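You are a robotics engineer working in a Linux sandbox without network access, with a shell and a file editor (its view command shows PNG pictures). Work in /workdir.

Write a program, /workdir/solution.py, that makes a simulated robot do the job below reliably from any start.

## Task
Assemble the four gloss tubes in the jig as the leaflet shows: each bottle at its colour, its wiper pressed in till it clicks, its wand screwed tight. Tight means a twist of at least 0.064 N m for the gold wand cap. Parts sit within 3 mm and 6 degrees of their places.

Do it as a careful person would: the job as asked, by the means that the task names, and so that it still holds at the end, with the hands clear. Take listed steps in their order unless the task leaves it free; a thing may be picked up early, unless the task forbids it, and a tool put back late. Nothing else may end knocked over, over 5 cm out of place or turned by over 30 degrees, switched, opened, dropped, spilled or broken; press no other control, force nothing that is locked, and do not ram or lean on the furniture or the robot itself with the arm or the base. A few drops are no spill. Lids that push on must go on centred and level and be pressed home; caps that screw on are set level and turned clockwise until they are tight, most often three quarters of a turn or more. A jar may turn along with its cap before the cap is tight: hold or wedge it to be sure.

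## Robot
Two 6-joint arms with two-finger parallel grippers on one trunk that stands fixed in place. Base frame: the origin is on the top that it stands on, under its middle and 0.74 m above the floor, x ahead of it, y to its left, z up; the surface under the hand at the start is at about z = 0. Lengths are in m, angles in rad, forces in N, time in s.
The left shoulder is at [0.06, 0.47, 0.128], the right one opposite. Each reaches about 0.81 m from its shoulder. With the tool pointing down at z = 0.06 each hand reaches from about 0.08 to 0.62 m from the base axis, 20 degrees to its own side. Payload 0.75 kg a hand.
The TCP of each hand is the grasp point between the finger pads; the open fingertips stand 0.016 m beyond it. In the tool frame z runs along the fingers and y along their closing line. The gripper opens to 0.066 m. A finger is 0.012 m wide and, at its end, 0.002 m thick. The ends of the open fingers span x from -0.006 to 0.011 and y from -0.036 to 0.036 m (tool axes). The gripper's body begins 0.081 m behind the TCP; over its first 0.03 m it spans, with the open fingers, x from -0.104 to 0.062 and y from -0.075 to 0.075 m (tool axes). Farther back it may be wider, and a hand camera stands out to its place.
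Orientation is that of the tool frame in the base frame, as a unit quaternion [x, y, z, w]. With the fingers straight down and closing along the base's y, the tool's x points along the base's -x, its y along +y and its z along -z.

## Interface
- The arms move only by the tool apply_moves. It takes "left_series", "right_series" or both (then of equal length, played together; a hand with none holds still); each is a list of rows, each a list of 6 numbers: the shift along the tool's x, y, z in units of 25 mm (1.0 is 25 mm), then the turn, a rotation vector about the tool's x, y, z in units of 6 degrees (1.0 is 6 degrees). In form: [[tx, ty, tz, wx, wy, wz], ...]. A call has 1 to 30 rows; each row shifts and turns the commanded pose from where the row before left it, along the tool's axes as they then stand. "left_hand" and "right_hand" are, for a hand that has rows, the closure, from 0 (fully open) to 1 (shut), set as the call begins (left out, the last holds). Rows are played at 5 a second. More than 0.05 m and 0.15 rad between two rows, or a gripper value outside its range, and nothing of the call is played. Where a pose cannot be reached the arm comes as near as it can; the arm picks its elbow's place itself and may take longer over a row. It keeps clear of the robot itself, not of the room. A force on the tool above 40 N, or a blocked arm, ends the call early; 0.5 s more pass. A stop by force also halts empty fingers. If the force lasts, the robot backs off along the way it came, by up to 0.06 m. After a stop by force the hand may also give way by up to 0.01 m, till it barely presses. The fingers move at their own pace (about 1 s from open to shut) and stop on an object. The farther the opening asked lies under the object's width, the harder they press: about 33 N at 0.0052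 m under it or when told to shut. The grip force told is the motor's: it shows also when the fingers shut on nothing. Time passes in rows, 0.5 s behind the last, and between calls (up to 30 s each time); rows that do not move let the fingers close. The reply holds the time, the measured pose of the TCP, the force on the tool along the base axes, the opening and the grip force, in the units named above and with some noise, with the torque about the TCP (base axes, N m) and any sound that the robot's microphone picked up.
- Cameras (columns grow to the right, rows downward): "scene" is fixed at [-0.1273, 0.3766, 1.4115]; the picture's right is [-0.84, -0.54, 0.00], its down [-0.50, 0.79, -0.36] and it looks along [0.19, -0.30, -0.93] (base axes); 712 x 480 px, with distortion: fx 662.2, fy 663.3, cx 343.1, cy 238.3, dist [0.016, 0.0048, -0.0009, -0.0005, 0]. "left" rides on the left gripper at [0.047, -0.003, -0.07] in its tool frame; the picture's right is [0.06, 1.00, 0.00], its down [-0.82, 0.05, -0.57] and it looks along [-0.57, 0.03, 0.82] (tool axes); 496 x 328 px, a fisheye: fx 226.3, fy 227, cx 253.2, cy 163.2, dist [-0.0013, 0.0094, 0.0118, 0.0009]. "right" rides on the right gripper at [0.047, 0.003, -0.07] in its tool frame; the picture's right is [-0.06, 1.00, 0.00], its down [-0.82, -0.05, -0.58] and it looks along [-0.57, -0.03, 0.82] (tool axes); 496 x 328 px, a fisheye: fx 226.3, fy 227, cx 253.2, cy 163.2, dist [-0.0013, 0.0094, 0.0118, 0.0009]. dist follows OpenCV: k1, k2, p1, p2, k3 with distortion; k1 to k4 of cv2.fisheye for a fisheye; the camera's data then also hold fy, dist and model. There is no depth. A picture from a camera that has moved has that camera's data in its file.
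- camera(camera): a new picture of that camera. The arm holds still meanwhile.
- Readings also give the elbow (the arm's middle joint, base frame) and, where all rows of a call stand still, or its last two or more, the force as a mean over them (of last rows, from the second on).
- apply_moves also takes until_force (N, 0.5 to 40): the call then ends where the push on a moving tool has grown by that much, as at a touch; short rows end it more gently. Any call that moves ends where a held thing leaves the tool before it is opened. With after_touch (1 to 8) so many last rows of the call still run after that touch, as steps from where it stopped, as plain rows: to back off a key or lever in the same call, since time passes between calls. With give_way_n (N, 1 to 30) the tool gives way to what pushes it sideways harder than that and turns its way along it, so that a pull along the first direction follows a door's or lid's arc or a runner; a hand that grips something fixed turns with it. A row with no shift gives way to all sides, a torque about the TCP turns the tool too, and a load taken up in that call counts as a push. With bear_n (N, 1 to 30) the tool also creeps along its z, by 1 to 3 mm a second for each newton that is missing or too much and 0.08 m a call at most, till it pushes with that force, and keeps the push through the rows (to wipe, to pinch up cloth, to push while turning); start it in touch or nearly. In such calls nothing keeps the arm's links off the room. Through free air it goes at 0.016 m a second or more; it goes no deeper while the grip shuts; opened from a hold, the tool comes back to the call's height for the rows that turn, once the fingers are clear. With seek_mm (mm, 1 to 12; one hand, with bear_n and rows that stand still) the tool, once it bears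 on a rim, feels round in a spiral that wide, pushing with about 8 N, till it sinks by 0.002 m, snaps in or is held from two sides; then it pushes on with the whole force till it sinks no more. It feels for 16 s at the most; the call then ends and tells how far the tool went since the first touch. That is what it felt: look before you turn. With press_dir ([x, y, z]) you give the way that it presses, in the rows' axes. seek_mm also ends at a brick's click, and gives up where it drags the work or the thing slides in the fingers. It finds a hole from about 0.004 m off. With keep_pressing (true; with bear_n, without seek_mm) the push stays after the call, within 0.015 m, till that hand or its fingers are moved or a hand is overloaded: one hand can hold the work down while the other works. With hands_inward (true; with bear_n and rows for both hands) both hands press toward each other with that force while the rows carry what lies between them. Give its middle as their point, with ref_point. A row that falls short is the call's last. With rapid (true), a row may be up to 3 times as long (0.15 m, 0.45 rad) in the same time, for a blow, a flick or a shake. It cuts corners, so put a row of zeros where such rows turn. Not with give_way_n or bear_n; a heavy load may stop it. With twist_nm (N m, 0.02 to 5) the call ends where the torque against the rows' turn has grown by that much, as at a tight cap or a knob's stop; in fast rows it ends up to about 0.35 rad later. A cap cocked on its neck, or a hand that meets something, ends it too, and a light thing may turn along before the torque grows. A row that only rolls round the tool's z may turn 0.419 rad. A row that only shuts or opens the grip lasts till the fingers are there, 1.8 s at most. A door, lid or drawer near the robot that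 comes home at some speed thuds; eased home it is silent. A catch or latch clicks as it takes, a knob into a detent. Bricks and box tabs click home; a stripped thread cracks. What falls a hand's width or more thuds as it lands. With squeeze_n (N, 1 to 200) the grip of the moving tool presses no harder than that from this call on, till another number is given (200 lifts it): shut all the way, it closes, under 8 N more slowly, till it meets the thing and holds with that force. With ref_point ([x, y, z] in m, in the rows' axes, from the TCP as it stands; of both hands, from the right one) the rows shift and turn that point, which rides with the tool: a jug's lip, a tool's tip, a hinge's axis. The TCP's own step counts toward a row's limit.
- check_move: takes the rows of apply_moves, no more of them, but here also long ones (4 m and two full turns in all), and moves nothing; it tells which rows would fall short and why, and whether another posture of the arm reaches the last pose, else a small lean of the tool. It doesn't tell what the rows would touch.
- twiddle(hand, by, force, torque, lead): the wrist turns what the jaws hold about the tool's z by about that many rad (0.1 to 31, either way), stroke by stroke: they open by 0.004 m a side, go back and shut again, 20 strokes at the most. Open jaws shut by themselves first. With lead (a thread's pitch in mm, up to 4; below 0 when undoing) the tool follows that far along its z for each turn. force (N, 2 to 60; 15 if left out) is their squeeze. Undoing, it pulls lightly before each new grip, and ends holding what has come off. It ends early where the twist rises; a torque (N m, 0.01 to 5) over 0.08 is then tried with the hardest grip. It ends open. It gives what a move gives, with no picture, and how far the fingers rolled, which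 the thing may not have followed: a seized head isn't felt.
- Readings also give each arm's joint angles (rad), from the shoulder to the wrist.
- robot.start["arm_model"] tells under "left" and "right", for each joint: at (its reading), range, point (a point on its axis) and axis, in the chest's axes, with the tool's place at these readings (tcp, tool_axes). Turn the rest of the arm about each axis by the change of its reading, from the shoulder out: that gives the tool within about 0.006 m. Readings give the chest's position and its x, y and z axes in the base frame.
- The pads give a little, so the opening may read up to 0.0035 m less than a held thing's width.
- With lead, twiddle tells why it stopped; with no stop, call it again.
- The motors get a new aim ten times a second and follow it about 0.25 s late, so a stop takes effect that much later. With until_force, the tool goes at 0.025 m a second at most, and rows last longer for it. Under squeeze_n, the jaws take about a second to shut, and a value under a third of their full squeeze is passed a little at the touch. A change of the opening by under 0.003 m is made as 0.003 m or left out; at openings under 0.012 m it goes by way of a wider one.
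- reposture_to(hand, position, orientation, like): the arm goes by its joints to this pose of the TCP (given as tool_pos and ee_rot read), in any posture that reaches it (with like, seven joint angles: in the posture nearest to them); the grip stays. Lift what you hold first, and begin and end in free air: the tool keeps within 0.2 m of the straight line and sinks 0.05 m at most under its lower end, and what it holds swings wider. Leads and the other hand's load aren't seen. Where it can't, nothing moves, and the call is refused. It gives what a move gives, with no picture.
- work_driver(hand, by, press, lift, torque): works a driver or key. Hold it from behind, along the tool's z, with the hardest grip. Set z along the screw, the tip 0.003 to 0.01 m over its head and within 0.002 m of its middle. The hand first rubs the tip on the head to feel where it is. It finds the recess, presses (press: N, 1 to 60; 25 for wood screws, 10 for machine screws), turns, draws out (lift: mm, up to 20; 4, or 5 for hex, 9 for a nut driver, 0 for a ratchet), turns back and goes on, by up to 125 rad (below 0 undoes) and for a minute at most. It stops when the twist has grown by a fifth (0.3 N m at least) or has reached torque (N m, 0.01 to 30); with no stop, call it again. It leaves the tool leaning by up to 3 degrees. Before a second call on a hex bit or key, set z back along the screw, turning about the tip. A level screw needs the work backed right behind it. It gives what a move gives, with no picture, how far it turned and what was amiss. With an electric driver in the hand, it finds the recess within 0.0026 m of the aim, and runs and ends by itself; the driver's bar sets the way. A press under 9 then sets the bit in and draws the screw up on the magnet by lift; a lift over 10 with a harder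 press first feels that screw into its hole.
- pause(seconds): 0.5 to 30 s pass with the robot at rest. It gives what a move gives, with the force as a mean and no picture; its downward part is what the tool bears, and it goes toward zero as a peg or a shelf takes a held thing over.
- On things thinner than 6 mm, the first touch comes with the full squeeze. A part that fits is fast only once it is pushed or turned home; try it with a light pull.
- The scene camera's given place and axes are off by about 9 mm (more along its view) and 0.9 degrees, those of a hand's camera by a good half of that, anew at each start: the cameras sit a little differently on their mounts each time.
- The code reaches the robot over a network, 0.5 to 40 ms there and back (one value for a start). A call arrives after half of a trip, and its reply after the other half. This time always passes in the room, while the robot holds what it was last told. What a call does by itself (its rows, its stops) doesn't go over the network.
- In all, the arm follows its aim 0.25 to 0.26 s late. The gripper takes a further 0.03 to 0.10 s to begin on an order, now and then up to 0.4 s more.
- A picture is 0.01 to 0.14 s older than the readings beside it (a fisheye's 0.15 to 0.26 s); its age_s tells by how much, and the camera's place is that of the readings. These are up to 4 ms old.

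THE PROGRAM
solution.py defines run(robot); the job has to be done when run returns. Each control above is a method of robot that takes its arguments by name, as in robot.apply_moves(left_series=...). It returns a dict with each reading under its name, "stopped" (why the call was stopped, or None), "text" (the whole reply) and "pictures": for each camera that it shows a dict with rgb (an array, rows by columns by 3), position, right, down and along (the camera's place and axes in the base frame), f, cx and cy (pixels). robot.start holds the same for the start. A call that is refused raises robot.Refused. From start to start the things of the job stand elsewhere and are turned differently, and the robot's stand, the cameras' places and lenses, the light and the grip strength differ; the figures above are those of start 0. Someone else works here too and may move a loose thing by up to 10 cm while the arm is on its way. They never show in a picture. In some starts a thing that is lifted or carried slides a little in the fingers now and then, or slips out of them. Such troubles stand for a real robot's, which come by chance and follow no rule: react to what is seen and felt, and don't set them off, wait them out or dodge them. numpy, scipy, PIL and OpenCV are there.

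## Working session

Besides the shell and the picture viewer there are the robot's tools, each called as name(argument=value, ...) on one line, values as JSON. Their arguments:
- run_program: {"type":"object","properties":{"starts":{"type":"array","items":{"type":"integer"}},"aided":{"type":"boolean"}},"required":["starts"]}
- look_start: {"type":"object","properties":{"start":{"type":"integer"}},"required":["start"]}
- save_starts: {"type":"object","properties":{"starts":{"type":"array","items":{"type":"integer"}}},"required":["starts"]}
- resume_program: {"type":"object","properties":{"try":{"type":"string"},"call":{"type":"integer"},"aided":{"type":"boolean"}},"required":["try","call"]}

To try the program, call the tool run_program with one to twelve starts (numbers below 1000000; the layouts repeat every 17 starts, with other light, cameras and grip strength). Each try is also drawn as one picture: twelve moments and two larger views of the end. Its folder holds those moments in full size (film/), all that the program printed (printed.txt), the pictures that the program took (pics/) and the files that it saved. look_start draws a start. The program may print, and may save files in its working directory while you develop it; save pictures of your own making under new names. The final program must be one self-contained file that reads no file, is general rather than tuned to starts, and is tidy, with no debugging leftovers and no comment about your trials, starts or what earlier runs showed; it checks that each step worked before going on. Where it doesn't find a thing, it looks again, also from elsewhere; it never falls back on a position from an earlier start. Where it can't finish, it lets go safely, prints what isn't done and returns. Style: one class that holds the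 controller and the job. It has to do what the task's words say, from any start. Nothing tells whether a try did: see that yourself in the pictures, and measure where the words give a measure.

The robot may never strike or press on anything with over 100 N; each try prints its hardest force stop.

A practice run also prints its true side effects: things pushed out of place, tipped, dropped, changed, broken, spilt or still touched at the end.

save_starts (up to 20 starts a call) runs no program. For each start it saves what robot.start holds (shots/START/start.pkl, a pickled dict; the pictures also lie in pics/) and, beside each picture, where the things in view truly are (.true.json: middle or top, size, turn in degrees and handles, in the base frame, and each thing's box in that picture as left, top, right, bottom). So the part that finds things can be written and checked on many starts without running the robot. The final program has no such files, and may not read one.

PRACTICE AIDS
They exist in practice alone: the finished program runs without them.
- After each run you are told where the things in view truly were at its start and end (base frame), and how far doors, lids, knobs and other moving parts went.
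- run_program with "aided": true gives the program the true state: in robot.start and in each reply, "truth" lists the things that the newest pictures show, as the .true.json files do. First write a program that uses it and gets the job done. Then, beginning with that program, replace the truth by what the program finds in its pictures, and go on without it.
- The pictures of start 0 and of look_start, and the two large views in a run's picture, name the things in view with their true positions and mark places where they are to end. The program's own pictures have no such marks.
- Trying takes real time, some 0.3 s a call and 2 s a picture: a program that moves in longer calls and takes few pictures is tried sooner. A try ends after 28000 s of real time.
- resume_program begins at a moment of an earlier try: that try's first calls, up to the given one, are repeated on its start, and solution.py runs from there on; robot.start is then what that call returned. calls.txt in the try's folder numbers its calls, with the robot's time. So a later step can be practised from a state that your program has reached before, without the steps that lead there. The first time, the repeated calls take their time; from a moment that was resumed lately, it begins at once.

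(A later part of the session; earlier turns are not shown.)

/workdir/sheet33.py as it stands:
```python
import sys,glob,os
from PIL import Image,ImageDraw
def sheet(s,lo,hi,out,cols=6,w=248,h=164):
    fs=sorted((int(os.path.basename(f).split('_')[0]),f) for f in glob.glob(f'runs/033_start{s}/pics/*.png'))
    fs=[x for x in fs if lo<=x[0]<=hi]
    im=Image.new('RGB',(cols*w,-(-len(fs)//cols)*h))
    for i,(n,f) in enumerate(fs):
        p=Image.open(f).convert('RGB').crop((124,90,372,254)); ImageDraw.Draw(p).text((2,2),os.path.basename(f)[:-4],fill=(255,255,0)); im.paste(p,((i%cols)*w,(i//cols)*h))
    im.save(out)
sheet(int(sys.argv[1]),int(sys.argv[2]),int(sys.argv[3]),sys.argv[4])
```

View /tmp/s123.png

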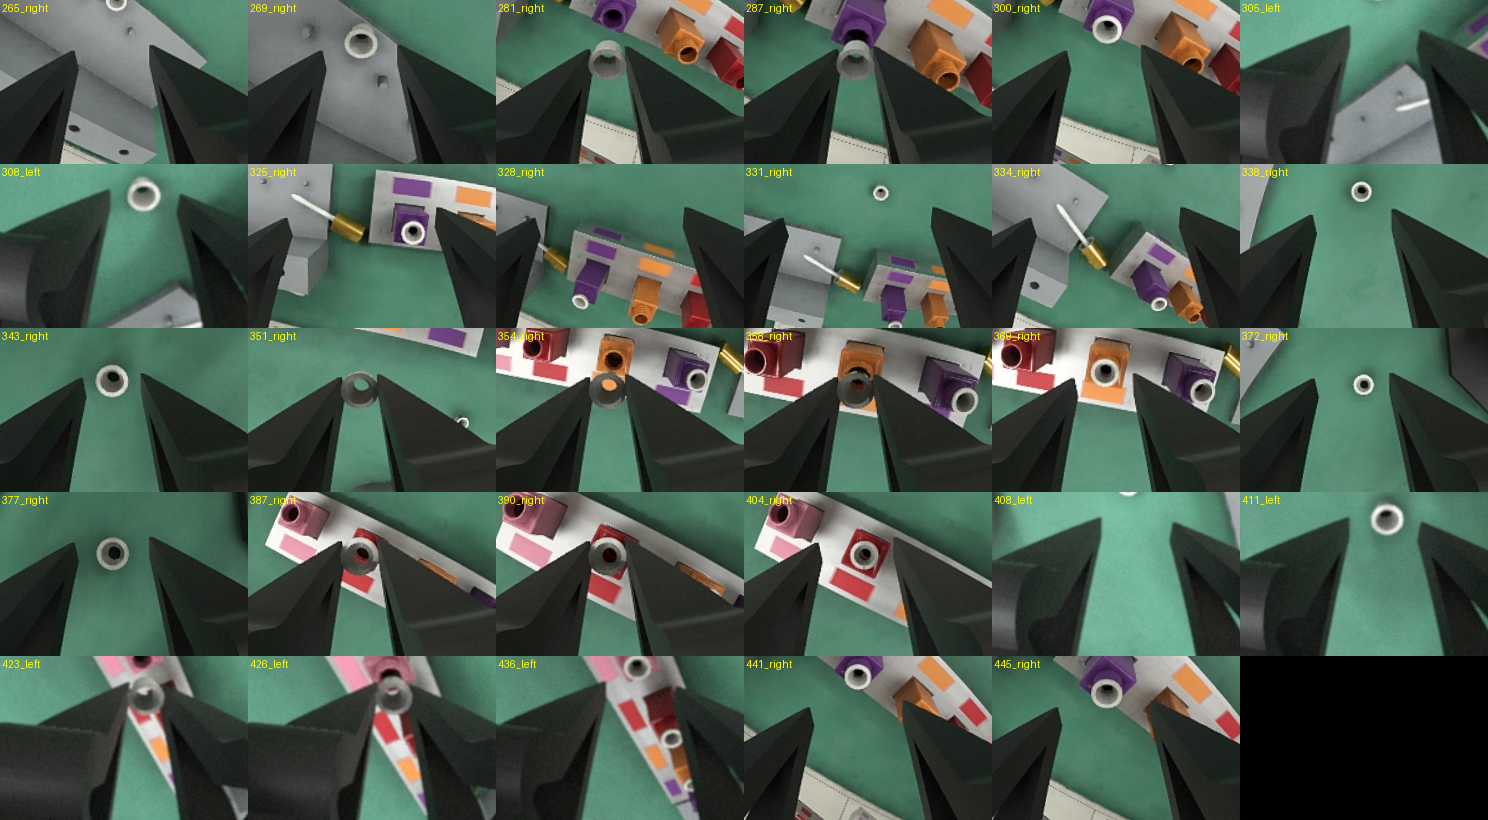

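View /tmp/s124.png

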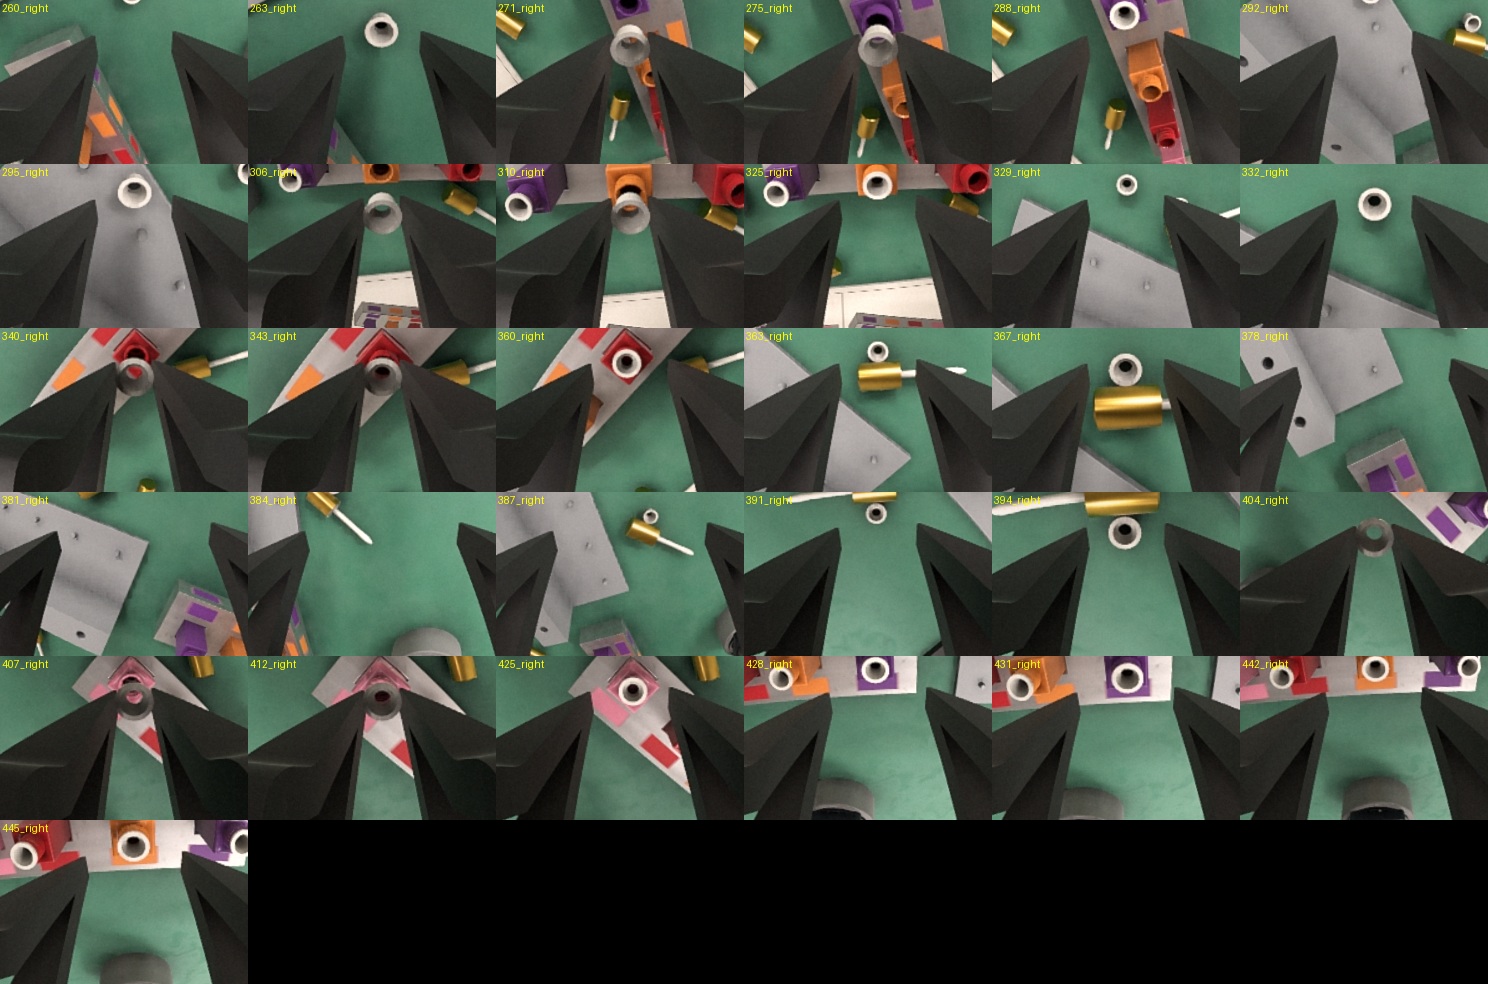

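```bash
cd /workdir && python3 sheet33.py 126 120 300 /tmp/s126.png; python3 sheet33.py 128 370 530 /tmp/s128.png; python3 sheet33.py 129 240 430 /tmp/s129.png
```

```text
(no output)
```

View /tmp/s126.png

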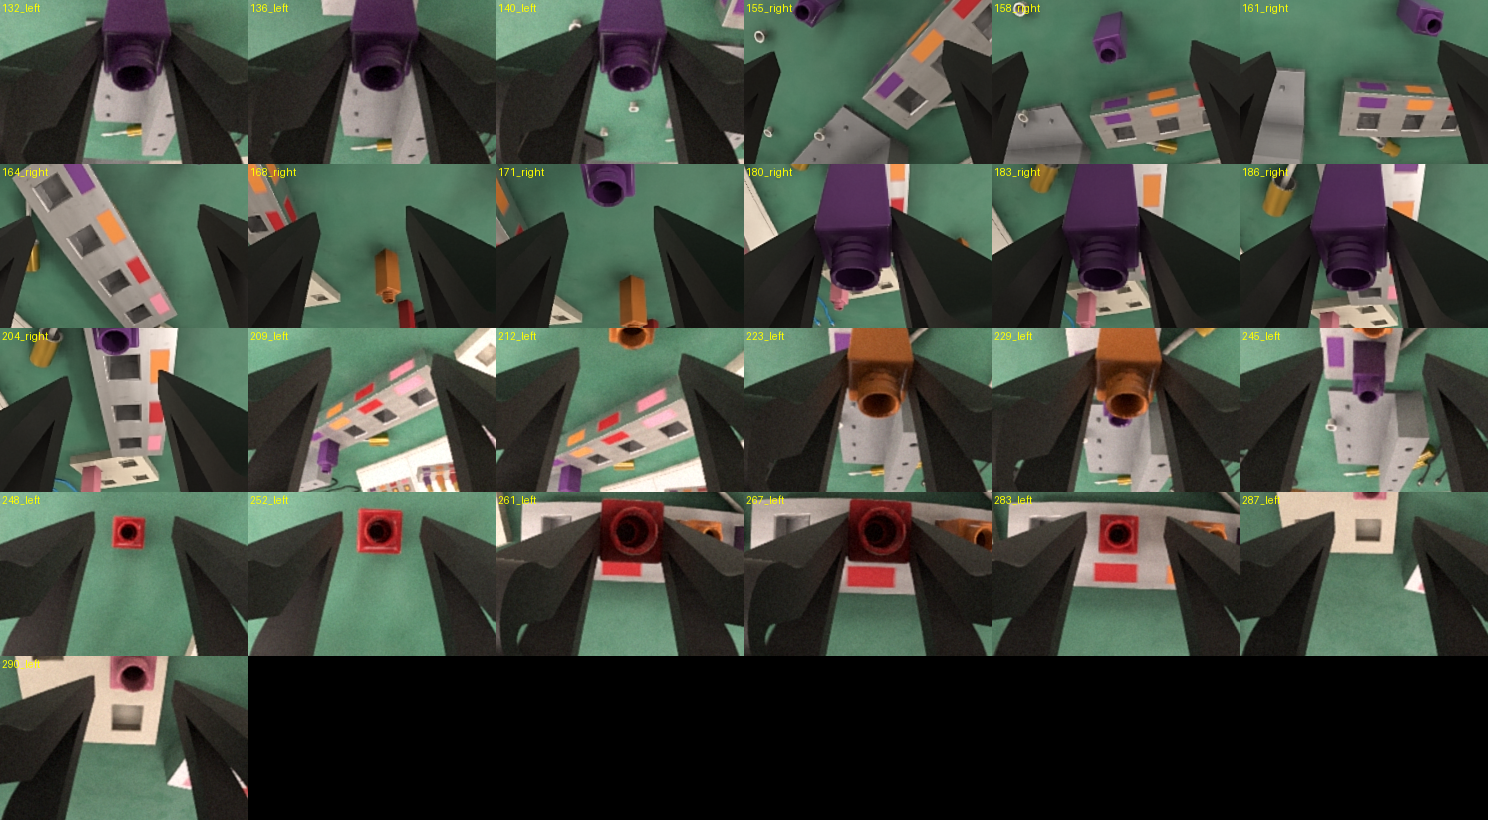

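View /tmp/s128.png

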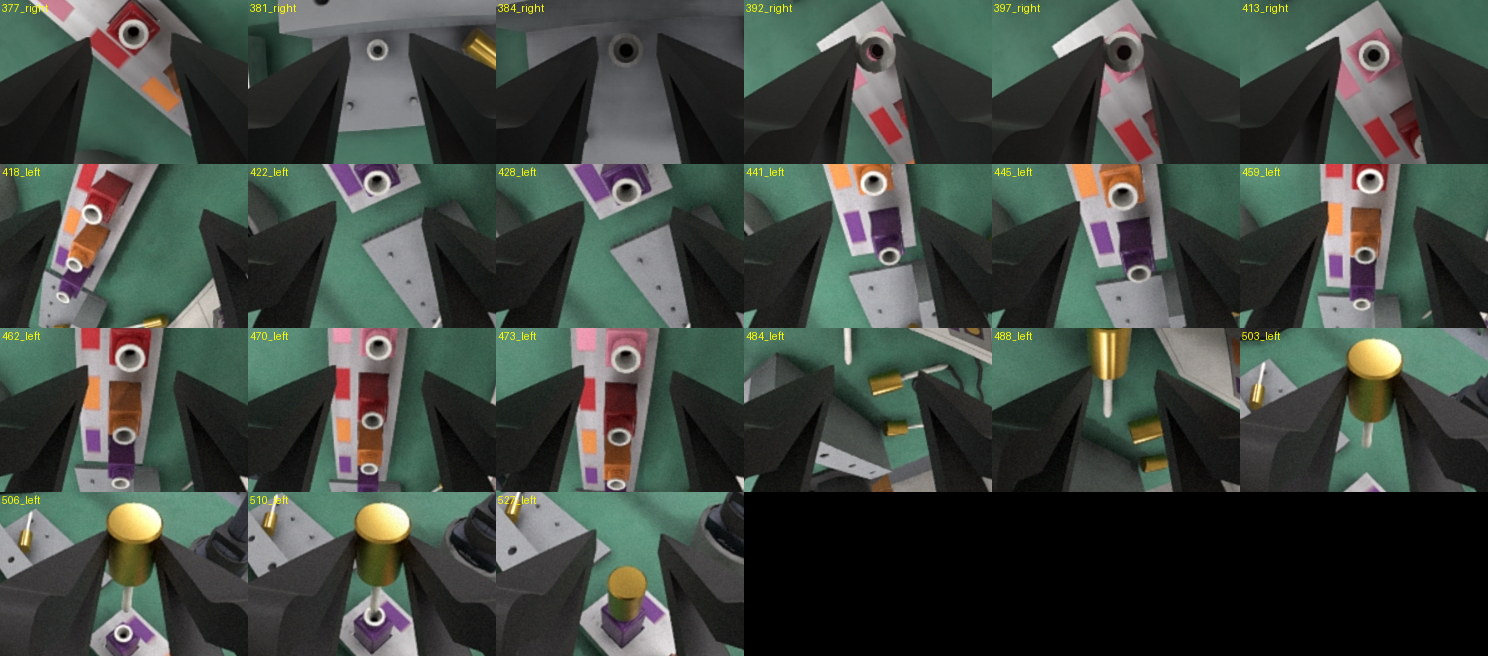

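View /tmp/s129.png

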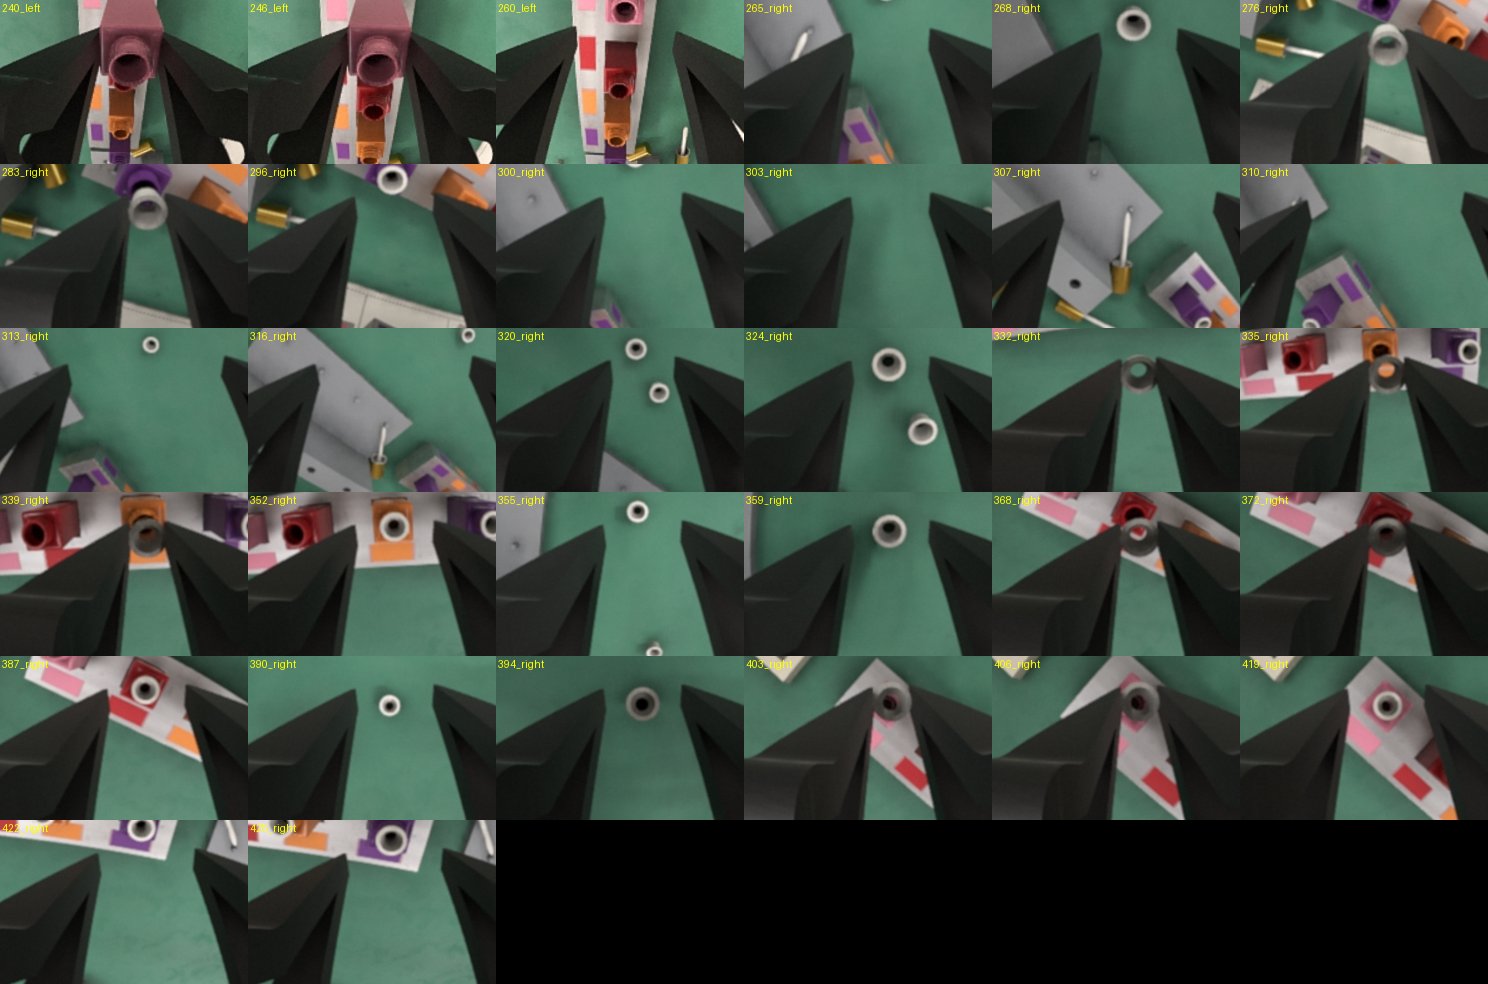

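```bash
cd /workdir && cmp solution.py runs/033_start132/solution.py && echo same-as-run && python3 -m pyflakes solution.py 2>&1 | head; grep -n -i "open(\|pickle\|truth\|np.load\|imread\|imwrite\|import os\|sys\.\|debug\|TODO\|trial\|start [0-9]\|earlier run" solution.py; grep -n "print(" solution.py; grep -n "^class " solution.py; sed -n '/def search(/,/def lose(/p' solution.py
```

```text
same-as-run
python3.13: No module named pyflakes
1779:            print("Setback:", setback)
1806:            print("The %s tube is %s." % (colour, "finished" if stage == TIGHT else "not finished: " + TO_DO[stage]))
746:class Setback(Exception):
750:class GlossTubeJob:
    def search(self, views, thing, area, template=None, ways=None):
        """Places where something like a thing shows within an area, the most convincing first."""
        template, ways = template or TEMPLATES[thing.kind], ways or resting(thing.kind)
        large, places = thing.kind in FURNITURE, []
        furniture = [other for other in self.things if other.seen and other.kind in FURNITURE]
        others = [(other.pieces, other.pose) for other in furniture]
        levels = [(0, area)]
        for other in [] if large else furniture:
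            half = np.abs(other.pose[:2, :2]) @ other.pieces[0].half[:2] + 10 * MM
            corners = np.clip(other.pose[:2, 3] + [-half, half], *area)
            if np.ptp(corners, axis=0).min() > 0:
                levels += [(level * MM, corners) for level in LEVELS.get(other.kind, ())]
        cell = (6 if large else 2 if thing.kind == "wiper" else 2.5) * MM
        spread = leeway(10, 10, 1, 0.5, 0.5, 5) if large else leeway(4, 4, 2, 5, 5, 10)
        for (level, corners), stances in itertools.product(levels, ways):
            stances = raised(stances, level)
            if min(spot(stances[0], piece.middle)[2] for piece in thing.pieces) < 0:
                continue
            count, extent = 4 if level or thing.kind in COLOURS else 10, np.ptp(corners, axis=0) / 2
            for score, T in sweep(views, template, stances, corners.mean(0), extent, cell, count):
                centre, best = middle(thing.kind, T), best_views(views, thing.pieces, T, others)
                if best and rests_on(centre, level, others):
                    found = best_fit(best, thing.pieces, look_alikes(thing.kind, T), spread, thing.pieces[0].middle,
                                     reaches=(10, 7, 5, 3, 2) if large else (4, 3, 2), others=others, sway=1)
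                    worth = found.share ** 2 * np.sqrt(score)
                    places.append(Record(pose=supported(thing.kind, found.pose, T), worth=worth))
        return sorted(places, key=lambda found: -found.worth)

    def rummage(self, views, thing, area):
        """Places where a part that has a colour of its own shows, propped up at whatever angle."""
        main, others, spread = thing.pieces[0], self.known(), leeway(6, 6, 8, 15, 15, 15)
        spots = [blob for blob in blobs(views, main.cue, area)
                 if min(distance(blob[1], *other) for other in others) > 4 * MM]
        for amount, centre in spots[:3]:
            best = best_views(views, thing.pieces, pose(centre - main.middle), others)
            if len(best) > 1:
                fits = [fit(best[:3], thing.pieces, T, spread, pose(centre), (8, 5, 3), others, 1)
                        for T in pose(centre) @ tumbled(thing.kind)]
                rough = max(fits, key=lambda found: found.shown * (found.share - 1 / 3))
                found = fit(best, thing.pieces, rough.pose, spread, pose(centre), (5, 3, 2, 2), others, 1)
                if found.share ** 2 * amount > 0.28:
                    yield Record(pose=found.pose, worth=found.share ** 2 * amount / 2)

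    def upended(self, views, thing, area):
        """Places where a wand stands on its cap, which then mirrors the mat instead of showing gold."""
        stances = yaws(360) @ pose(CAP_TOP * UP, turn(Y, np.pi))
        return self.search(views, thing, area, [drum(11, (0, 31), "solid")], [stances])

    def missing(self, kind):
        return [thing for thing in self.things if thing.kind == kind and not thing.seen]

    def candidates(self, views, kind, area):
        """Places where a missing thing of a kind may be, for as long as one is missing."""
        searches = [self.search, self.rummage, self.upended][:3 if kind == "wand" else 2 if kind in COLOURS else 1]
        for found in (found for search in searches for found in search(views, self.missing(kind)[0], area)):
            centre = middle(kind, found.pose)
            taken = any(distance(centre, other.pieces, other.pose) < 3 * MM for other in self.things if other.seen)
            if found.worth > 0.03 and not taken:
                yield found, centre
            if not self.missing(kind):
                return

    def take_stock(self, views, area=AREA):
        """Searches an area for all things whose places aren't known. Gives the spots that would bear a closer look."""
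        doubtful = []
        for kind in filter(self.missing, SHAPES):
            spots = []
            for found, centre in self.candidates(views, kind, area):
                least = 0.17 if kind == "wiper" else 0.14 if kind == "wand" or found.pose[2, 2] < 0.7 else 0.055
                cluttered = norm(self.clutter - centre[:2], axis=1).min(initial=1) < 6 * MM
                if found.worth > (0.3 if cluttered else least * 0.85 ** min(self.tries, 3)):
                    thing = min(self.missing(kind),
                                key=lambda thing: 1 if thing.pose is None else norm(thing.pose[:3, 3] - centre))
                    thing.pose, thing.seen = found.pose, True
                elif kind not in FURNITURE and not cluttered and all(norm(centre - other) > 0.08 for other in spots):
                    spots.append(centre)
            doubtful += [(kind, centre) for centre in spots[:3]]
        return doubtful

    def note_clutter(self):
        """Once all the job's things are known, whatever else shows on the mat is not to be taken for one of them."""
        if all(thing.seen for thing in self.things) and not len(self.clutter):
            spots = grid(*(np.arange(*ends, 4 * MM) for ends in AREA.T), [4 * MM])
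            spots = spots[self.covered(spots) > 0.6]
            self.clutter = spots[np.min([distance(spots, *thing) for thing in self.known()], 0) > 40 * MM, :2]

    def look_everywhere(self):
        self.views = [view for hand in SIDE for view in self.survey(hand, 0.03)]
        self.hints += self.take_stock(self.views)

    def follow_hints(self):
        """Takes a closer look at the spots where something has gone missing or was seen in doubt."""
        while self.hints:
            kind, centre = self.hints.pop(0)
            hand = min(SIDE, key=lambda hand: norm(centre - SHOULDER[hand]) + 0.3 * bool(self.arms[hand].held))
            bearings = (np.arange(0, 360, 90) + self.random.uniform(0, 90)) * DEG
            for colour, stage in self.stages.items():  # it may have fallen into a tube
                neck = spot(self.foot(colour), NECK_TOP * UP)
                if self.missing(kind) and next_part(colour, stage) == kind and norm((neck - centre)[:2]) < 40 * MM:
                    for view in self.tour(hand, [(neck, 0.14, 20 * DEG, bearings[0])]):
                        self.find_in_tube(view, colour, self.see_tube(view, colour))
            if self.missing(kind):
                views = self.tour(hand, [(centre * [1, 1, 0] + 0.05 * turn(Z, way)[:, 0], 0.24, 10 * DEG, way)
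                                         for way in bearings])
                self.views = self.views[-32:] + views
                self.take_stock(views, centre[:2] + np.array([[-0.15], [0.15]]))

    def lose(self, thing, trouble="is not where it was"):
```

```bash
cd /workdir && cat rp.py; ls runs/032_start118 | head -20; tail -25 runs/032_start118/dev.txt | cut -c1-160; sed -n '/def put_down(/,/def lower(/p' solution.py
```

```text
"offline: rebuild the job at a snapshot of a run"
import pickle,glob,numpy as np,cv2,util,copy
from PIL import Image
from core import *
from vz import draw
np.set_printoptions(precision=2,suppress=True,linewidth=200)
class Dummy:
    class Refused(Exception): pass
class Run:
    def __init__(s,name):
        s.dir=glob.glob('/workdir/runs/%s'%name)[0]; s.log=pickle.load(open(s.dir+'/log.pkl','rb')); s.snaps=pickle.load(open(s.dir+'/snaps.pkl','rb'))
        F=sorted((f for f in glob.glob(s.dir+'/pics/*.png') if '/000_' not in f),key=lambda f:int(f.split('/')[-1].split('_')[0])); C=[i for i,e in enumerate(s.log) if e[0]=='camera']
        assert len(F)==len(C),(len(F),len(C)); s.files=dict(zip(C,F))
    def rgb(s,call): return np.array(Image.open(s.files[call]).convert('RGB'))
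    def view(s,job,v):
        v=Record(**vars(v)); v.lens={**v.lens,'rgb':s.rgb(v.lens['call'])}; job.develop(v); return v
    def truth(s,call): return s.log[call][2].get('truth')
    def job(s,st,views=False):
        r=Dummy(); r.start=s.log[0][2]; job=GlossTubeJob(r); st=copy.deepcopy(st); job.reading=st['reading']
        th=lambda d:Record(**d,pieces=SHAPES[d['kind']])
        for h,a in st['arms'].items(): job.arms[h]=Record(**{**a,'held':th(a['held']) if a['held'] else None})
        job.things=[th(t) for t in st['things']]; job.jig=job.things[0]
        for c,k in st['stages'].items(): job.set_stage(c,k)
        job.fixtures=FIXTURES+(UNSEEN if st.get('unseen',not st.get('fixtures')) else [wall(st['fixtures']*1e3-150)] if st.get('fixtures') else []); job.clutter=st.get('clutter',job.clutter).astype(float); job.tries=st['tries']; job.hints=st['hints']
        job.views=[s.view(job,v) for v in st['views']] if views else []
        return job
    def at(s,call,name,views=False,k=0):
        c,n,st,args=[x for x in s.snaps if x[0]==call and x[1]==name][k]; job=s.job(st,views)
        return job,[s.view(job,a) if hasattr(a,'lens') else job.things[a[1]] if isinstance(a,tuple) and a and isinstance(a[0],str) else a for a in args]
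    def calls(s,name): return [x[0] for x in s.snaps if x[1]==name]
def zoom(v,things,point,r=70,z=3):
    u=np.round(project(v,np.asarray(point,float))).astype(int).clip(0,[495,327]); im=np.pad(draw(v,things,z),((r*z,)*2,(r*z,)*2,(0,0))); return im[u[1]*z:(u[1]+2*r)*z,u[0]*z:(u[0]+2*r)*z]
calls.txt
dev.txt
film
film.png
log.pkl
pics
printed.txt
snaps.pkl
solution.py
1878 2895 1077        take_stock missing ['wand'] hints [('wand', array([240.3,  48.9,  45. ]))] sh 0.68/736 last 0.68/736 n207
1891 2936 1082      take_stock missing ['wand'] hints [('wand', array([293.1, -55.8,  11. ]))] sh 0.38/198 last 0.21/414 n7
1891 2936 1082      !! fetch no wand is in sight shares 
1891 2936 1082    !! advance no wand is in sight shares 
1891 2936 1082  recover
1891 2936 1082  advance pink
1891 2936 1082    fetch wand
1891 2936 1082      look_everywhere
1940 2997 1103        take_stock missing ['wand'] hints [('wand', array([298.9, 101.2,  45. ]))] sh 0.49/655 last 0.35/237 n82
1953 3031 1110      take_stock missing ['wand'] hints [('wand', array([226.6,  -7.9,  11. ]))] sh 0.58/31 last 0.49/71 n67
1953 3031 1110      !! fetch no wand is in sight shares 
1953 3031 1110    !! advance no wand is in sight shares 
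1953 3031 1110  recover
1953 3031 1110  advance pink
1953 3031 1110    fetch wand
1953 3031 1110      look_everywhere
2002 3094 1138        take_stock missing ['wand'] hints [('wand', array([299. ,  13.2,  45. ]))] sh 0.75/52 last 0.28/191 n200
2015 3136 1143      take_stock missing [] hints [] sh 0.53/63 last 0.14/464 n10
2015 3136 1150      take wand@[240. 140.  45.] right a61 h16 o29 lean41 side-30 c5.2
2019 3154 1151        see_again wand False err [-29.4  65.  -16. ] tilt 90/0 sh 0.08/133 last 0.08/146 n9
2019 3154 1151        !! take the wand is not where it was shares 
2019 3154 1151      !! fetch the wand is not where it was shares 
2019 3154 1151    !! advance the wand is not where it was shares 
2019 3154 1151  recover
2020 3158 1151  end
    def put_down(self, hand, places=None):
        """Sets the held part on the bare mat: in a way that it can rest in, or else as near to upright as it goes."""
        held, near = self.arms[hand].held, self.tool(hand)[:3, 3] * [1, 1, 0]
        tool = self.best_release(hand, places or self.resting_places(held.kind, near), LIFT)
        steady = tool is not None
        for T in sorted(pose(R=turn(Y, np.array([-35, 0, 35]) * DEG) @ TOOL_DOWN) @ held.grip, key=lambda T: -T[2, 2]):
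            if tool is None:
                lowest = min(place(T, piece.edges[:, 0])[:, 2].min() for piece in held.pieces)
                places = self.resting_places(held.kind, near, yaws(90) @ raised(T, -lowest))
                tool = self.best_release(hand, places, LIFT)
        if tool is None:
            raise Setback("there is no place to set the %s down" % NAMES[held.kind])
        self.park(OTHER[hand])
        self.travel(hand, self.posture(hand, raised(tool, LIFT[-1])))
        T = tool @ held.grip
        self.see_in_hand(self.look(hand), before_mat=True)
        tool = T @ inv(held.grip)
        self.go_over(hand, tool, 10 * MM)
        self.glide(hand, raised(tool, -1.5 * MM), step=4 * MM, learn=False)
        self.let_go(hand, LIFT[-1])
        held.pose = T
        self.things.append(held)
        if held.doubts or not steady:  # see how it has come to rest
            held.seen = False
            self.hints.append((held.kind, middle(held.kind, T)))
            self.follow_hints()
        held.doubts = 0

    def clear_out(self, parts):
        """Moves one of some parts that lie awkwardly, or else a part that hems them in, to the open mat."""
        centres = np.array([middle(part.kind, part.pose) for part in parts])
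        loose = [thing for thing in self.things if thing.seen and thing.kind not in FURNITURE
                 and distance(centres, thing.pieces, thing.pose).min() < 45 * MM]
        grasps = [(part, self.best_grasp(hand, part.kind, self.choices(hand, part.kind, part.pose, LIFT, ignore=part)))
                  for part in loose for hand in SIDE]
        part, grasp = min(grasps, key=lambda pair: pair[1].cost + pair[0].doubts + 6 * (pair[0].kind != parts[0].kind))
        if np.isinf(grasp.cost):
            for part in parts:
                part.seen = False
            raise Setback("no %s can be taken where it lies" % NAMES[parts[0].kind])
        self.take(part, grasp)
        self.put_down(grasp.hand)

    def fetch(self, kind, seat, rises):
        """Gets a part of a kind into a hand so that it can go to its seat, by way of the mat if it must."""
        if not any(thing.kind == kind and thing.seen for thing in self.things):
            self.look_everywhere()
            self.follow_hints()
        parts = [thing for thing in self.things if thing.kind == kind and thing.seen]
        if not parts:
            raise Setback("no %s is in sight" % NAMES[kind])
        caught = next((part for part in parts if norm(middle(kind, part.pose) - seat[:3, 3]) < 20 * MM), None)
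        parts = [caught] if caught else parts
        leaves = {hand: self.choices(hand, kind, seat, rises, ignore=caught) for hand in SIDE}
        if all(np.isinf(leave.cost).all() for hand in SIDE for leave in leaves[hand]):
            raise Setback("no hand can bring a %s to its place" % NAMES[kind])
        takes = [(part, hand, self.choices(hand, kind, part.pose, LIFT, ignore=part))
                 for part in parts for hand in SIDE]
        part, grasp = min(((part, self.best_grasp(hand, kind, take, leaves[hand])) for part, hand, take in takes),
                          key=lambda pair: pair[1].cost + pair[0].doubts)
        cost, relay = grasp.cost, None
        for T in self.resting_places(kind, (middle(kind, part.pose) + seat[:3, 3]) * [0.5, 0.5, 0]) if cost > 7 else []:
            halfway = {hand: self.choices(hand, kind, T, LIFT) for hand in SIDE}
            onward = min(self.best_grasp(hand, kind, halfway[hand], leaves[hand]).cost for hand in SIDE)
            for other, hand, take in takes if onward < 5 else []:
                first = self.best_grasp(hand, kind, take, halfway[hand])
                if first.cost + onward < cost + (0 if relay is not None else 3):
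                    cost, part, grasp, relay = first.cost + onward, other, first, T
            if relay is not None and cost < 8:
                break
        if np.isinf(cost):
            self.clear_out(parts)
            return
        self.take(part, grasp)
        if relay is not None:
            self.put_down(grasp.hand, [relay])

    def lower(self, hand, tool, way):
```

```bash
cd /workdir && cat build.sh; cat j0.py; echo ------; cat j1.py | head -60; ls *.py | tr '\n' ' ' | cut -c1-1500; grep -n " advance \|DROP\|inject" runs/032_start118/dev.txt | grep -v '!!' | cut -c1-100 | tail -32; tail -3 runs/032_start118/calls.txt
```

```text
#!/bin/bash
cd /workdir; cat src/*.py > core.py
if [ -n "$1" ]; then cat core.py dev.py "$@" > solution.py; else cp core.py solution.py; fi
def main(job,rec): job.run()
------
def main(job,rec):
    "fault injection"
    rng=np.random.default_rng(int(abs(rec.start['left_tool_pos'][0]*1e4+rec.start['right_tool_pos'][1]*1e6))+SEED)
    plan={k:(int(rng.integers(4)),rng.uniform(0,1)) for k,p in ODDS.items() if rng.uniform()<p}; rec.note('FAULTS',plan)
    def due(key,stage): return key in plan and sum(s>=stage for s in job.stages.values())==plan[key][0]
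    play,lower,travel,insert=job.play,job.lower,job.travel,job.insert; state=Record(travelling=False)
    def travel_(*a,**k):
        state.travelling=True
        try: return travel(*a,**k)
        finally: state.travelling=False
    def play_(hand,aims,**o):
        held=job.arms[hand].held
        if held and state.travelling:
            key='bottle' if held.kind in COLOURS else held.kind
            if due(key,{'bottle':1,'wiper':2,'wand':4}[key]):
                k=int(plan.pop(key)[1]*max(len(aims)-5,0))
                if k: play(hand,aims[:k],**o)
                rec.note('DROP',held.kind,job.tool(hand)[:3,3]*1e3)
                play(hand,aims[k:k+3],**{hand+'_hand':1-(held.hold.width+.012)/FULL_OPENING}); job.fingers(hand,0); return False
        return play(hand,aims,**o)
    def lower_(hand,tool,way):
        if job.arms[hand].held.kind=='wiper' and due('shallow',2):
            u=plan.pop('shallow')[1]; rec.note('SHALLOW',u); T=pose(2.2*MM*turn(Z,u*6.28)[:,0])@tool
            job.go_over(hand,T,way.entry+4*MM); job.glide(hand,raised(T,9*MM),learn=False); return True
        return lower(hand,tool,way)
    def insert_(colour):
        if due('jig',1) and any(a.held for a in job.arms.values()):
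            u=plan.pop('jig')[1]; rec.note('JIG MOVED',u); job.jig.pose=pose(.07*turn(Z,u*6.28)[:,0])@job.jig.pose@pose(R=turn(Z,.2))
        return insert(colour)
    job.play,job.lower,job.travel,job.insert=play_,lower_,travel_,insert_
    job.run()
SEED=2; ODDS=dict(bottle=.5,wiper=.8,wand=1,shallow=.6,jig=.2)
a1.py a2.py a3.py a4.py a5.py a6.py a7.py a8.py an1.py an2.py an3.py an4.py b1.py b2.py b3.py b4.py b5.py b6.py b7.py b8.py b9.py c1.py c10.py c11.py c12.py c13.py c14.py c15.py c16.py c17.py c18.py c19.py c2.py c20.py c21.py c22.py c23.py c24.py c2b.py c3.py c4.py c5.py c6.py c7.py c8.py c9.py cam.py chk.py core.py ctl.py data.py dev.py dev_old.py e2.py e3.py e30.py e31.py e32.py e33.py e34.py e35.py e36.py e4.py e_1.py e_2.py e_3.py e_4.py e_5.py ed.py explib.py fake.py fingerfit.py fk2.py j0.py j1.py jigfit.py k1.py kin.py p1.py p2.py p3.py rp.py s1.py sheet33.py sol_019.py sol_024.py sol_033.py solution.py t1.py t10.py t11.py t12.py t13.py t14.py t15.py t2.py t3.py t4.py t5.py t6.py t7.py t8.py t9.py truth.py u1.py u2.py u3.py u4.py u5.py u6.py u7.py u8.py util.py v1.py v2.py v3.py v4.py v5.py v6.py v7.py v8.py v9.py vz.py w1.py w2.py w3.py w4.py w5.py w6.py w7.py x1.py x10.py x11.py x12.py x2.py x3.py x4.py x5.py x6.py x7.py x8.py x9.py y1.py y10.py y11.py y12.py y13.py y14.py y2.py y3.py y4.py y5.py y6.py y7.py y8.py y9.py z1.py z10.py z11.py z12.py z2.py z3.py z4.py z5.py z6.py z7.py z8.py z9.py 
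215: 419  616  254  advance orange
239: 452  662  269  advance red
262: 487  712  284  advance pink
272: 505  746  293    DROP wiper [129.8  13.  105.8]
276: 507  749  293  advance pink
301: 554  808  313  advance purple
312: 571  836  319  advance orange
324: 588  859  324  advance red
336: 600  874  330  advance pink
347: 615  893  335  advance purple
375: 658  957  362  advance orange
404: 702 1027  387  advance red
446: 769 1127  419  advance pink
457: 784 1174  491        DROP wand [266.2 -71.8 103. ]
463: 787 1178  491  advance pink
472: 862 1307  546  advance pink
480: 924 1414  577  advance pink
488: 987 1535  627  advance pink
499:1053 1653  672  advance pink
508:1127 1773  728  advance pink
517:1201 1911  784  advance pink
526:1275 2050  835  advance purple
594:1350 2137  846  advance orange
665:1427 2215  856  advance red
734:1503 2291  865  advance pink
742:1565 2390  899  advance pink
750:1627 2488  936  advance pink
761:1693 2613  972  advance pink
771:1779 2751 1021  advance pink
778:1828 2816 1049  advance pink
786:1891 2936 1082  advance pink
794:1953 3031 1110  advance pink
2018 3154.0 s pause
2019 3154.0 s camera
2020 3158.2 s apply_moves
```

```bash
cd /workdir && cat dev.py; sed -n 446,475p runs/032_start118/dev.txt | cut -c1-170; sed -n 785,790p runs/032_start118/calls.txt; sed -n '/^class GlossTubeJob/,/def joints/p' solution.py | head -70
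```

```text
# ---- development harness (not part of the final program)
import pickle, time, traceback, copy, functools
class Recorder:
    def __init__(s,robot):
        s._r=robot; s.start=robot.start; s.Refused=robot.Refused; s.log=[('start',{},s.slim(robot.start),None)]; s.truth=robot.start.get('truth'); s.job=None
        s.snaps=[]; s.t=0; s.depth=0; s.fits=[]; s.t0=time.process_time()
    def slim(s,r):
        r=dict(r); r['pictures']={k:{a:b for a,b in p.items() if a!='rgb'} for k,p in (r.get('pictures') or {}).items()}; return r
    def __getattr__(s,name):
        def call(**kw):
            try: r=getattr(s._r,name)(**kw)
            except s.Refused as e: s.note('# REFUSED',name,str(e)[:200]); raise
            if r.get('truth'): s.truth=r['truth']
            s.log.append((name,kw,s.slim(r),None)); s.t=r.get('t',s.t)
            for p in (r.get('pictures') or {}).values(): p['call']=len(s.log)-1
            if name!='camera':
                extra=[l for l in r['text'].split('\n') if not l.startswith(('t:','left_','right_','chest','stops so')) and 'allow a turn' not in l]
                if r.get('stopped') or extra: s.note('#',r['stopped'],extra)
            return r
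        return call
    def note(s,*a):
        with open('dev.txt','a') as f: print('%4d %4.0f %4.0f'%(len(s.log)-1,s.t,time.process_time()-s.t0),'  '*s.depth,*a,file=f)
import numpy as np
def small_view(v): return Record(hand=v.hand,joints=v.joints,opening=v.opening,lens={a:b for a,b in v.lens.items() if a!='rgb'})
def state_of(job):
    def thing(t): return {k:v for k,v in vars(t).items() if k!='pieces'}
    return copy.deepcopy(dict(arms={h:{**vars(a),'held':thing(a.held) if a.held else None} for h,a in job.arms.items()},things=[thing(t) for t in job.things],
        stages=job.stages,fixtures=job.fixtures[-1].middle[0] if len(job.fixtures)==len(FIXTURES)+1 else None,clutter=job.clutter.astype('f2'),views=[small_view(v) for v in job.views],tries=job.tries,hints=job.hints,clicks=job.clicks,
        reading={k:v for k,v in job.reading.items() if k not in('pictures','truth','arm_model')}))
CENTRE={'wiper':.00625,'wand':-.0125,'jig':.017,'rack':.034,'board':.008,'leaflet':.133}
def versus(rec,kind,T):
    "estimate minus truth, mm"
    c=spot(T,[0,0,CENTRE.get(kind,.0365)]); key={'wand':'wand cap','wiper':'wiper','rack':'rack','jig':'jig','board':'board','leaflet':'leaflet'}.get(kind,kind+' gloss')
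    L=[t for t in rec.truth or [] if key in t['name']]
    if not L: return 'at %s'%(c*1e3)
    t=min(L,key=lambda t:norm(t['centre']-c)); s='err %s tilt %.0f/%.0f'%((c-t['centre'])*1e3,np.degrees(np.arccos(np.clip(T[2,2],-1,1))),t['tilt'])
    if kind in COLOURS or kind in FURNITURE: s+=' yaw %.1f'%((np.degrees(np.arctan2(T[1,0],T[0,0]))-t['yaw']+45)%90-45)
    return s
def instrument(job,rec):
    g=globals(); plain=g['fit']
    def fit_(*a,**k): r=plain(*a,**k); rec.fits.append(r); return r
    g['fit']=fit_
    def show(a):
        if isinstance(a,str): return a
        if isinstance(a,Record) and hasattr(a,'kind'): return '%s@%s'%(a.kind,None if a.pose is None else np.round(middle(a.kind,a.pose)*1e3))
        if isinstance(a,Record) and hasattr(a,'hold'):
            return '%s a%.0f h%.0f o%.0f lean%.0f side%.0f c%.1f'%(a.hand,np.degrees(np.arccos(-a.hold.tool[2,2])),spot(a.hold.tool,a.hold.point)[2]*1e3,a.hold.opening*1e3,np.degrees(np.arccos(-a.tool[2,2])),np.degrees(np.arcsin(a.tool[2,1])),a.cost)
        return ''
    def wrap(name,after=None,enter=False,snap=False):
        f=getattr(job,name,None)
        if f is None: return
        def w(*a,**k):
            if enter: rec.note(name,*filter(None,map(show,a)))
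            if snap:
                rec.snaps.append((len(rec.log)-1,name,state_of(job),[small_view(x) if hasattr(x,'lens') else ('thing',[t is x for t in job.things].index(True)) if any(t is x for t in job.things) else x if isinstance(x,(str,int,float,tuple,np.ndarray)) else None for x in a]))
            n=len(rec.fits); rec.depth+=enter
            try: r=f(*a,**k)
            except Setback as e:
                if enter or after: rec.note('!!',name,e,'shares',np.round([100*x.share for x in rec.fits[n:]][-9:]) if after else '')
                raise
            finally: rec.depth-=enter
            if after:
                F=rec.fits[n:]; b=max(F,key=lambda x:x.share) if F else None
                rec.note(name,after(r,*a),'sh %.2f/%d last %.2f/%d n%d'%(b.share,b.shown,F[-1].share,F[-1].shown,len(F)) if F else '')
            if not rec.depth or name in('take_stock',): del rec.fits[:]
            return r
        setattr(job,name,w)
    for n in ('advance',): wrap(n,enter=True,snap=True)
    for n in ('prepare','take','put_down','fetch','press','screw','recover','look_everywhere','lower','clear_out'): wrap(n,enter=True)
    H=lambda v:job.arms[v.hand].held
    wrap('calibrate',lambda r,*a:' '.join('%s off %s mount %s'%(h,x.offset*1e3,(x.mount[:3,3]-CAMERA_MOUNT[h][:3,3])*1e3) for h,x in job.arms.items())+' jig '+versus(rec,'jig',job.jig.pose))
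    wrap('take_stock',lambda r,*a:'missing %s hints %s'%([t.kind for t in job.things if not t.seen],[(k,c*1e3) for k,c in r]),snap=True)
    wrap('see_again',lambda r,v,t,*a:'%s %s %s'%(t.kind,r,versus(rec,t.kind,t.pose)),snap=True)
    def in_hand(r,v,*a):
        h=H(v); d=h.grip@h.hold.tool; return '%s '%r+'%s slid %s %s | %s w%.1f'%(h.kind,(spot(d,h.hold.point)-h.hold.point)*1e3,np.degrees(rotvec(d[:3,:3])),versus(rec,h.kind,v.tool@h.grip),v.opening*1e3)
    wrap('see_in_hand',in_hand,snap=True)
    wrap('see_tube',lambda r,v,c:'%s %s'%(c,versus(rec,c,r) if job.stages[c] else versus(rec,'jig',job.jig.pose)),snap=True)
    wrap('seated',lambda r,v,c,f,s:'%s %s %s'%(c,s,r),snap=True)
    wrap('cap_is_down',lambda r,v,c:'%s %s'%(c,r),snap=True)
    wrap('see_wiper',lambda r,v,f:'sh %.2f %s'%(r.share,versus(rec,'wiper',r.pose)),snap=True)
    wrap('settle',lambda r,h,T,p=PAD,*a:'%s'%(job.miss(h,T,p)/MM_DEG))
    wrap('fingers',lambda r,h,o:'%.0f -> %.1f'%(o*1e3,job.opening(h)*1e3))
    wrap('roll',lambda r,h,a,*x:'%.2f %s q6 %.2f twist %.2f'%(a,r,job.joints(h)[5],job.twist(h)))
    glide=job.glide
    def glide_(h,T,*a,**k):
        r=glide(h,T,*a,**k)
        if k.get('learn') is False: rec.note('push',r,job.miss(h,T)[:3]*1e3,'F',np.array(job.reading[h+'_ft_force']))
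        return r
    job.glide=glide_
def run(robot):
    np.set_printoptions(precision=1,suppress=True,linewidth=250)
    rec=Recorder(robot); job=GlossTubeJob(rec); rec.job=job; instrument(job,rec)
    try: main(job,rec)
    except Exception: rec.note(traceback.format_exc()); raise
    finally:
        rec.snaps.append((len(rec.log)-1,'end',state_of(job),[])); rec.note('end')
        pickle.dump(rec.log,open('log.pkl','wb')); pickle.dump(rec.snaps,open('snaps.pkl','wb'))
 769 1127  419  advance pink
 769 1127  419    fetch wand
 769 1127  487      take wand@[301. -73.  11.] right a112 h-10 o13 lean26 side-15 c5.8
 772 1161  488        see_again wand True err [ 2.9 -0.5  1.2] tilt 91/88 sh 0.92/91 last 0.90/91 n9
 774 1166  490        settle [-1.   0.6  1.5 -0.1  0.1 -0.4] 
 776 1167  491        see_again wand True err [ 2.6 -1.1  2. ] tilt 92/88 sh 0.77/126 last 0.76/126 n9
 778 1169  491        settle [-0.1  0.6  0.6 -0.1 -0.6  0.1] 
 779 1170  491        push True [ 0.4  1.4 -0. ] F [0.4 0.9 1.7]
 781 1171  491        settle [ 0.5 -0.9  0.9 -0.1  0.3 -0.3] 
 783 1173  491        fingers 0 -> 3.9 
 784 1174  491      put_down right
 784 1174  491        DROP wand [266.2 -71.8 103. ]
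 786 1177  491        fingers 0 -> 0.0 
 786 1177  491        !! put_down the right arm was stopped on its way shares 
 786 1177  491      !! fetch the right arm was stopped on its way shares 
 786 1177  491    !! advance the right arm was stopped on its way shares 
 786 1177  491  recover
 787 1178  491  advance pink
 799 1193  502    take_stock missing ['wand'] hints [('wand', array([309.4,  -2.7,  11. ]))] sh 0.71/652 last 0.71/652 n73
 799 1193  502    fetch wand
 799 1193  502      look_everywhere
 849 1259  535        take_stock missing ['wand'] hints [('wand', array([298.3,   6.4,  45. ]))] sh 0.62/745 last 0.47/53 n197
 862 1307  546      take_stock missing ['wand'] hints [] sh 0.30/172 last 0.13/164 n74
 862 1307  546      !! fetch no wand is in sight shares 
 862 1307  546    !! advance no wand is in sight shares 
 862 1307  546  recover
 862 1307  546  advance pink
 862 1307  546    fetch wand
 862 1307  546      look_everywhere
 911 1373  574        take_stock missing ['wand'] hints [('wand', array([464.1, 575.4,  11. ]))] sh 0.63/687 last 0.36/167 n203
785 1175.6 s apply_moves
786 1176.7 s apply_moves
787 1177.7 s apply_moves
788 1182.3 s apply_moves
789 1183.4 s pause
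790 1183.4 s camera
class GlossTubeJob:
    def __init__(self, robot):
        self.robot = robot
        self.reading = robot.start
        self.random = np.random.default_rng(0)
        self.arms = {hand: self.new_arm(hand) for hand in SIDE}
        # The furniture and the loose parts; the pose of one that is not `seen` is out of date.
        self.things = [new_thing(kind) for kind in (*FURNITURE, *COLOURS, *["wiper", "wand"] * len(COLOURS))]
        self.jig = self.things[0]
        self.stages = dict.fromkeys(COLOURS, EMPTY)
        self.fixtures = FIXTURES + UNSEEN
        self.clutter = np.zeros((0, 2))  # spots where something lies that is no part of the job
        self.views = []
        self.hints = []  # kinds of things, with spots to look for them
        self.clicks = 0
        self.tries = 0  # how often the present step has failed

    # ------------------------------------------------------------ controller

    def new_arm(self, hand):
        """What is known of an arm: its calibration, its joints' friction, and the pose that it is aimed at."""
        aim, q = self.read_pose(hand), self.joints(hand)
        if aim[2, 2] < -np.cos(2 * DEG):  # an arm that is aimed straight down sags at its shoulder
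            q[1] = np.pi - q[2] - q[4]
            aim = forward(hand, q)
        return Record(offset=np.zeros(6), mount=CAMERA_MOUNT[hand], balance=1, aim=aim, way=np.zeros(6),
                      bias=np.zeros(6), play=np.array([2.5, 9, 5, 2.5, 2.5, 3]) * 1e-3, held=None)

    def read_pose(self, hand):
        return pose(self.reading[hand + "_tool_pos"], Rotation.from_quat(self.reading[hand + "_ee_rot"]).as_matrix())

    def joints(self, hand):
```

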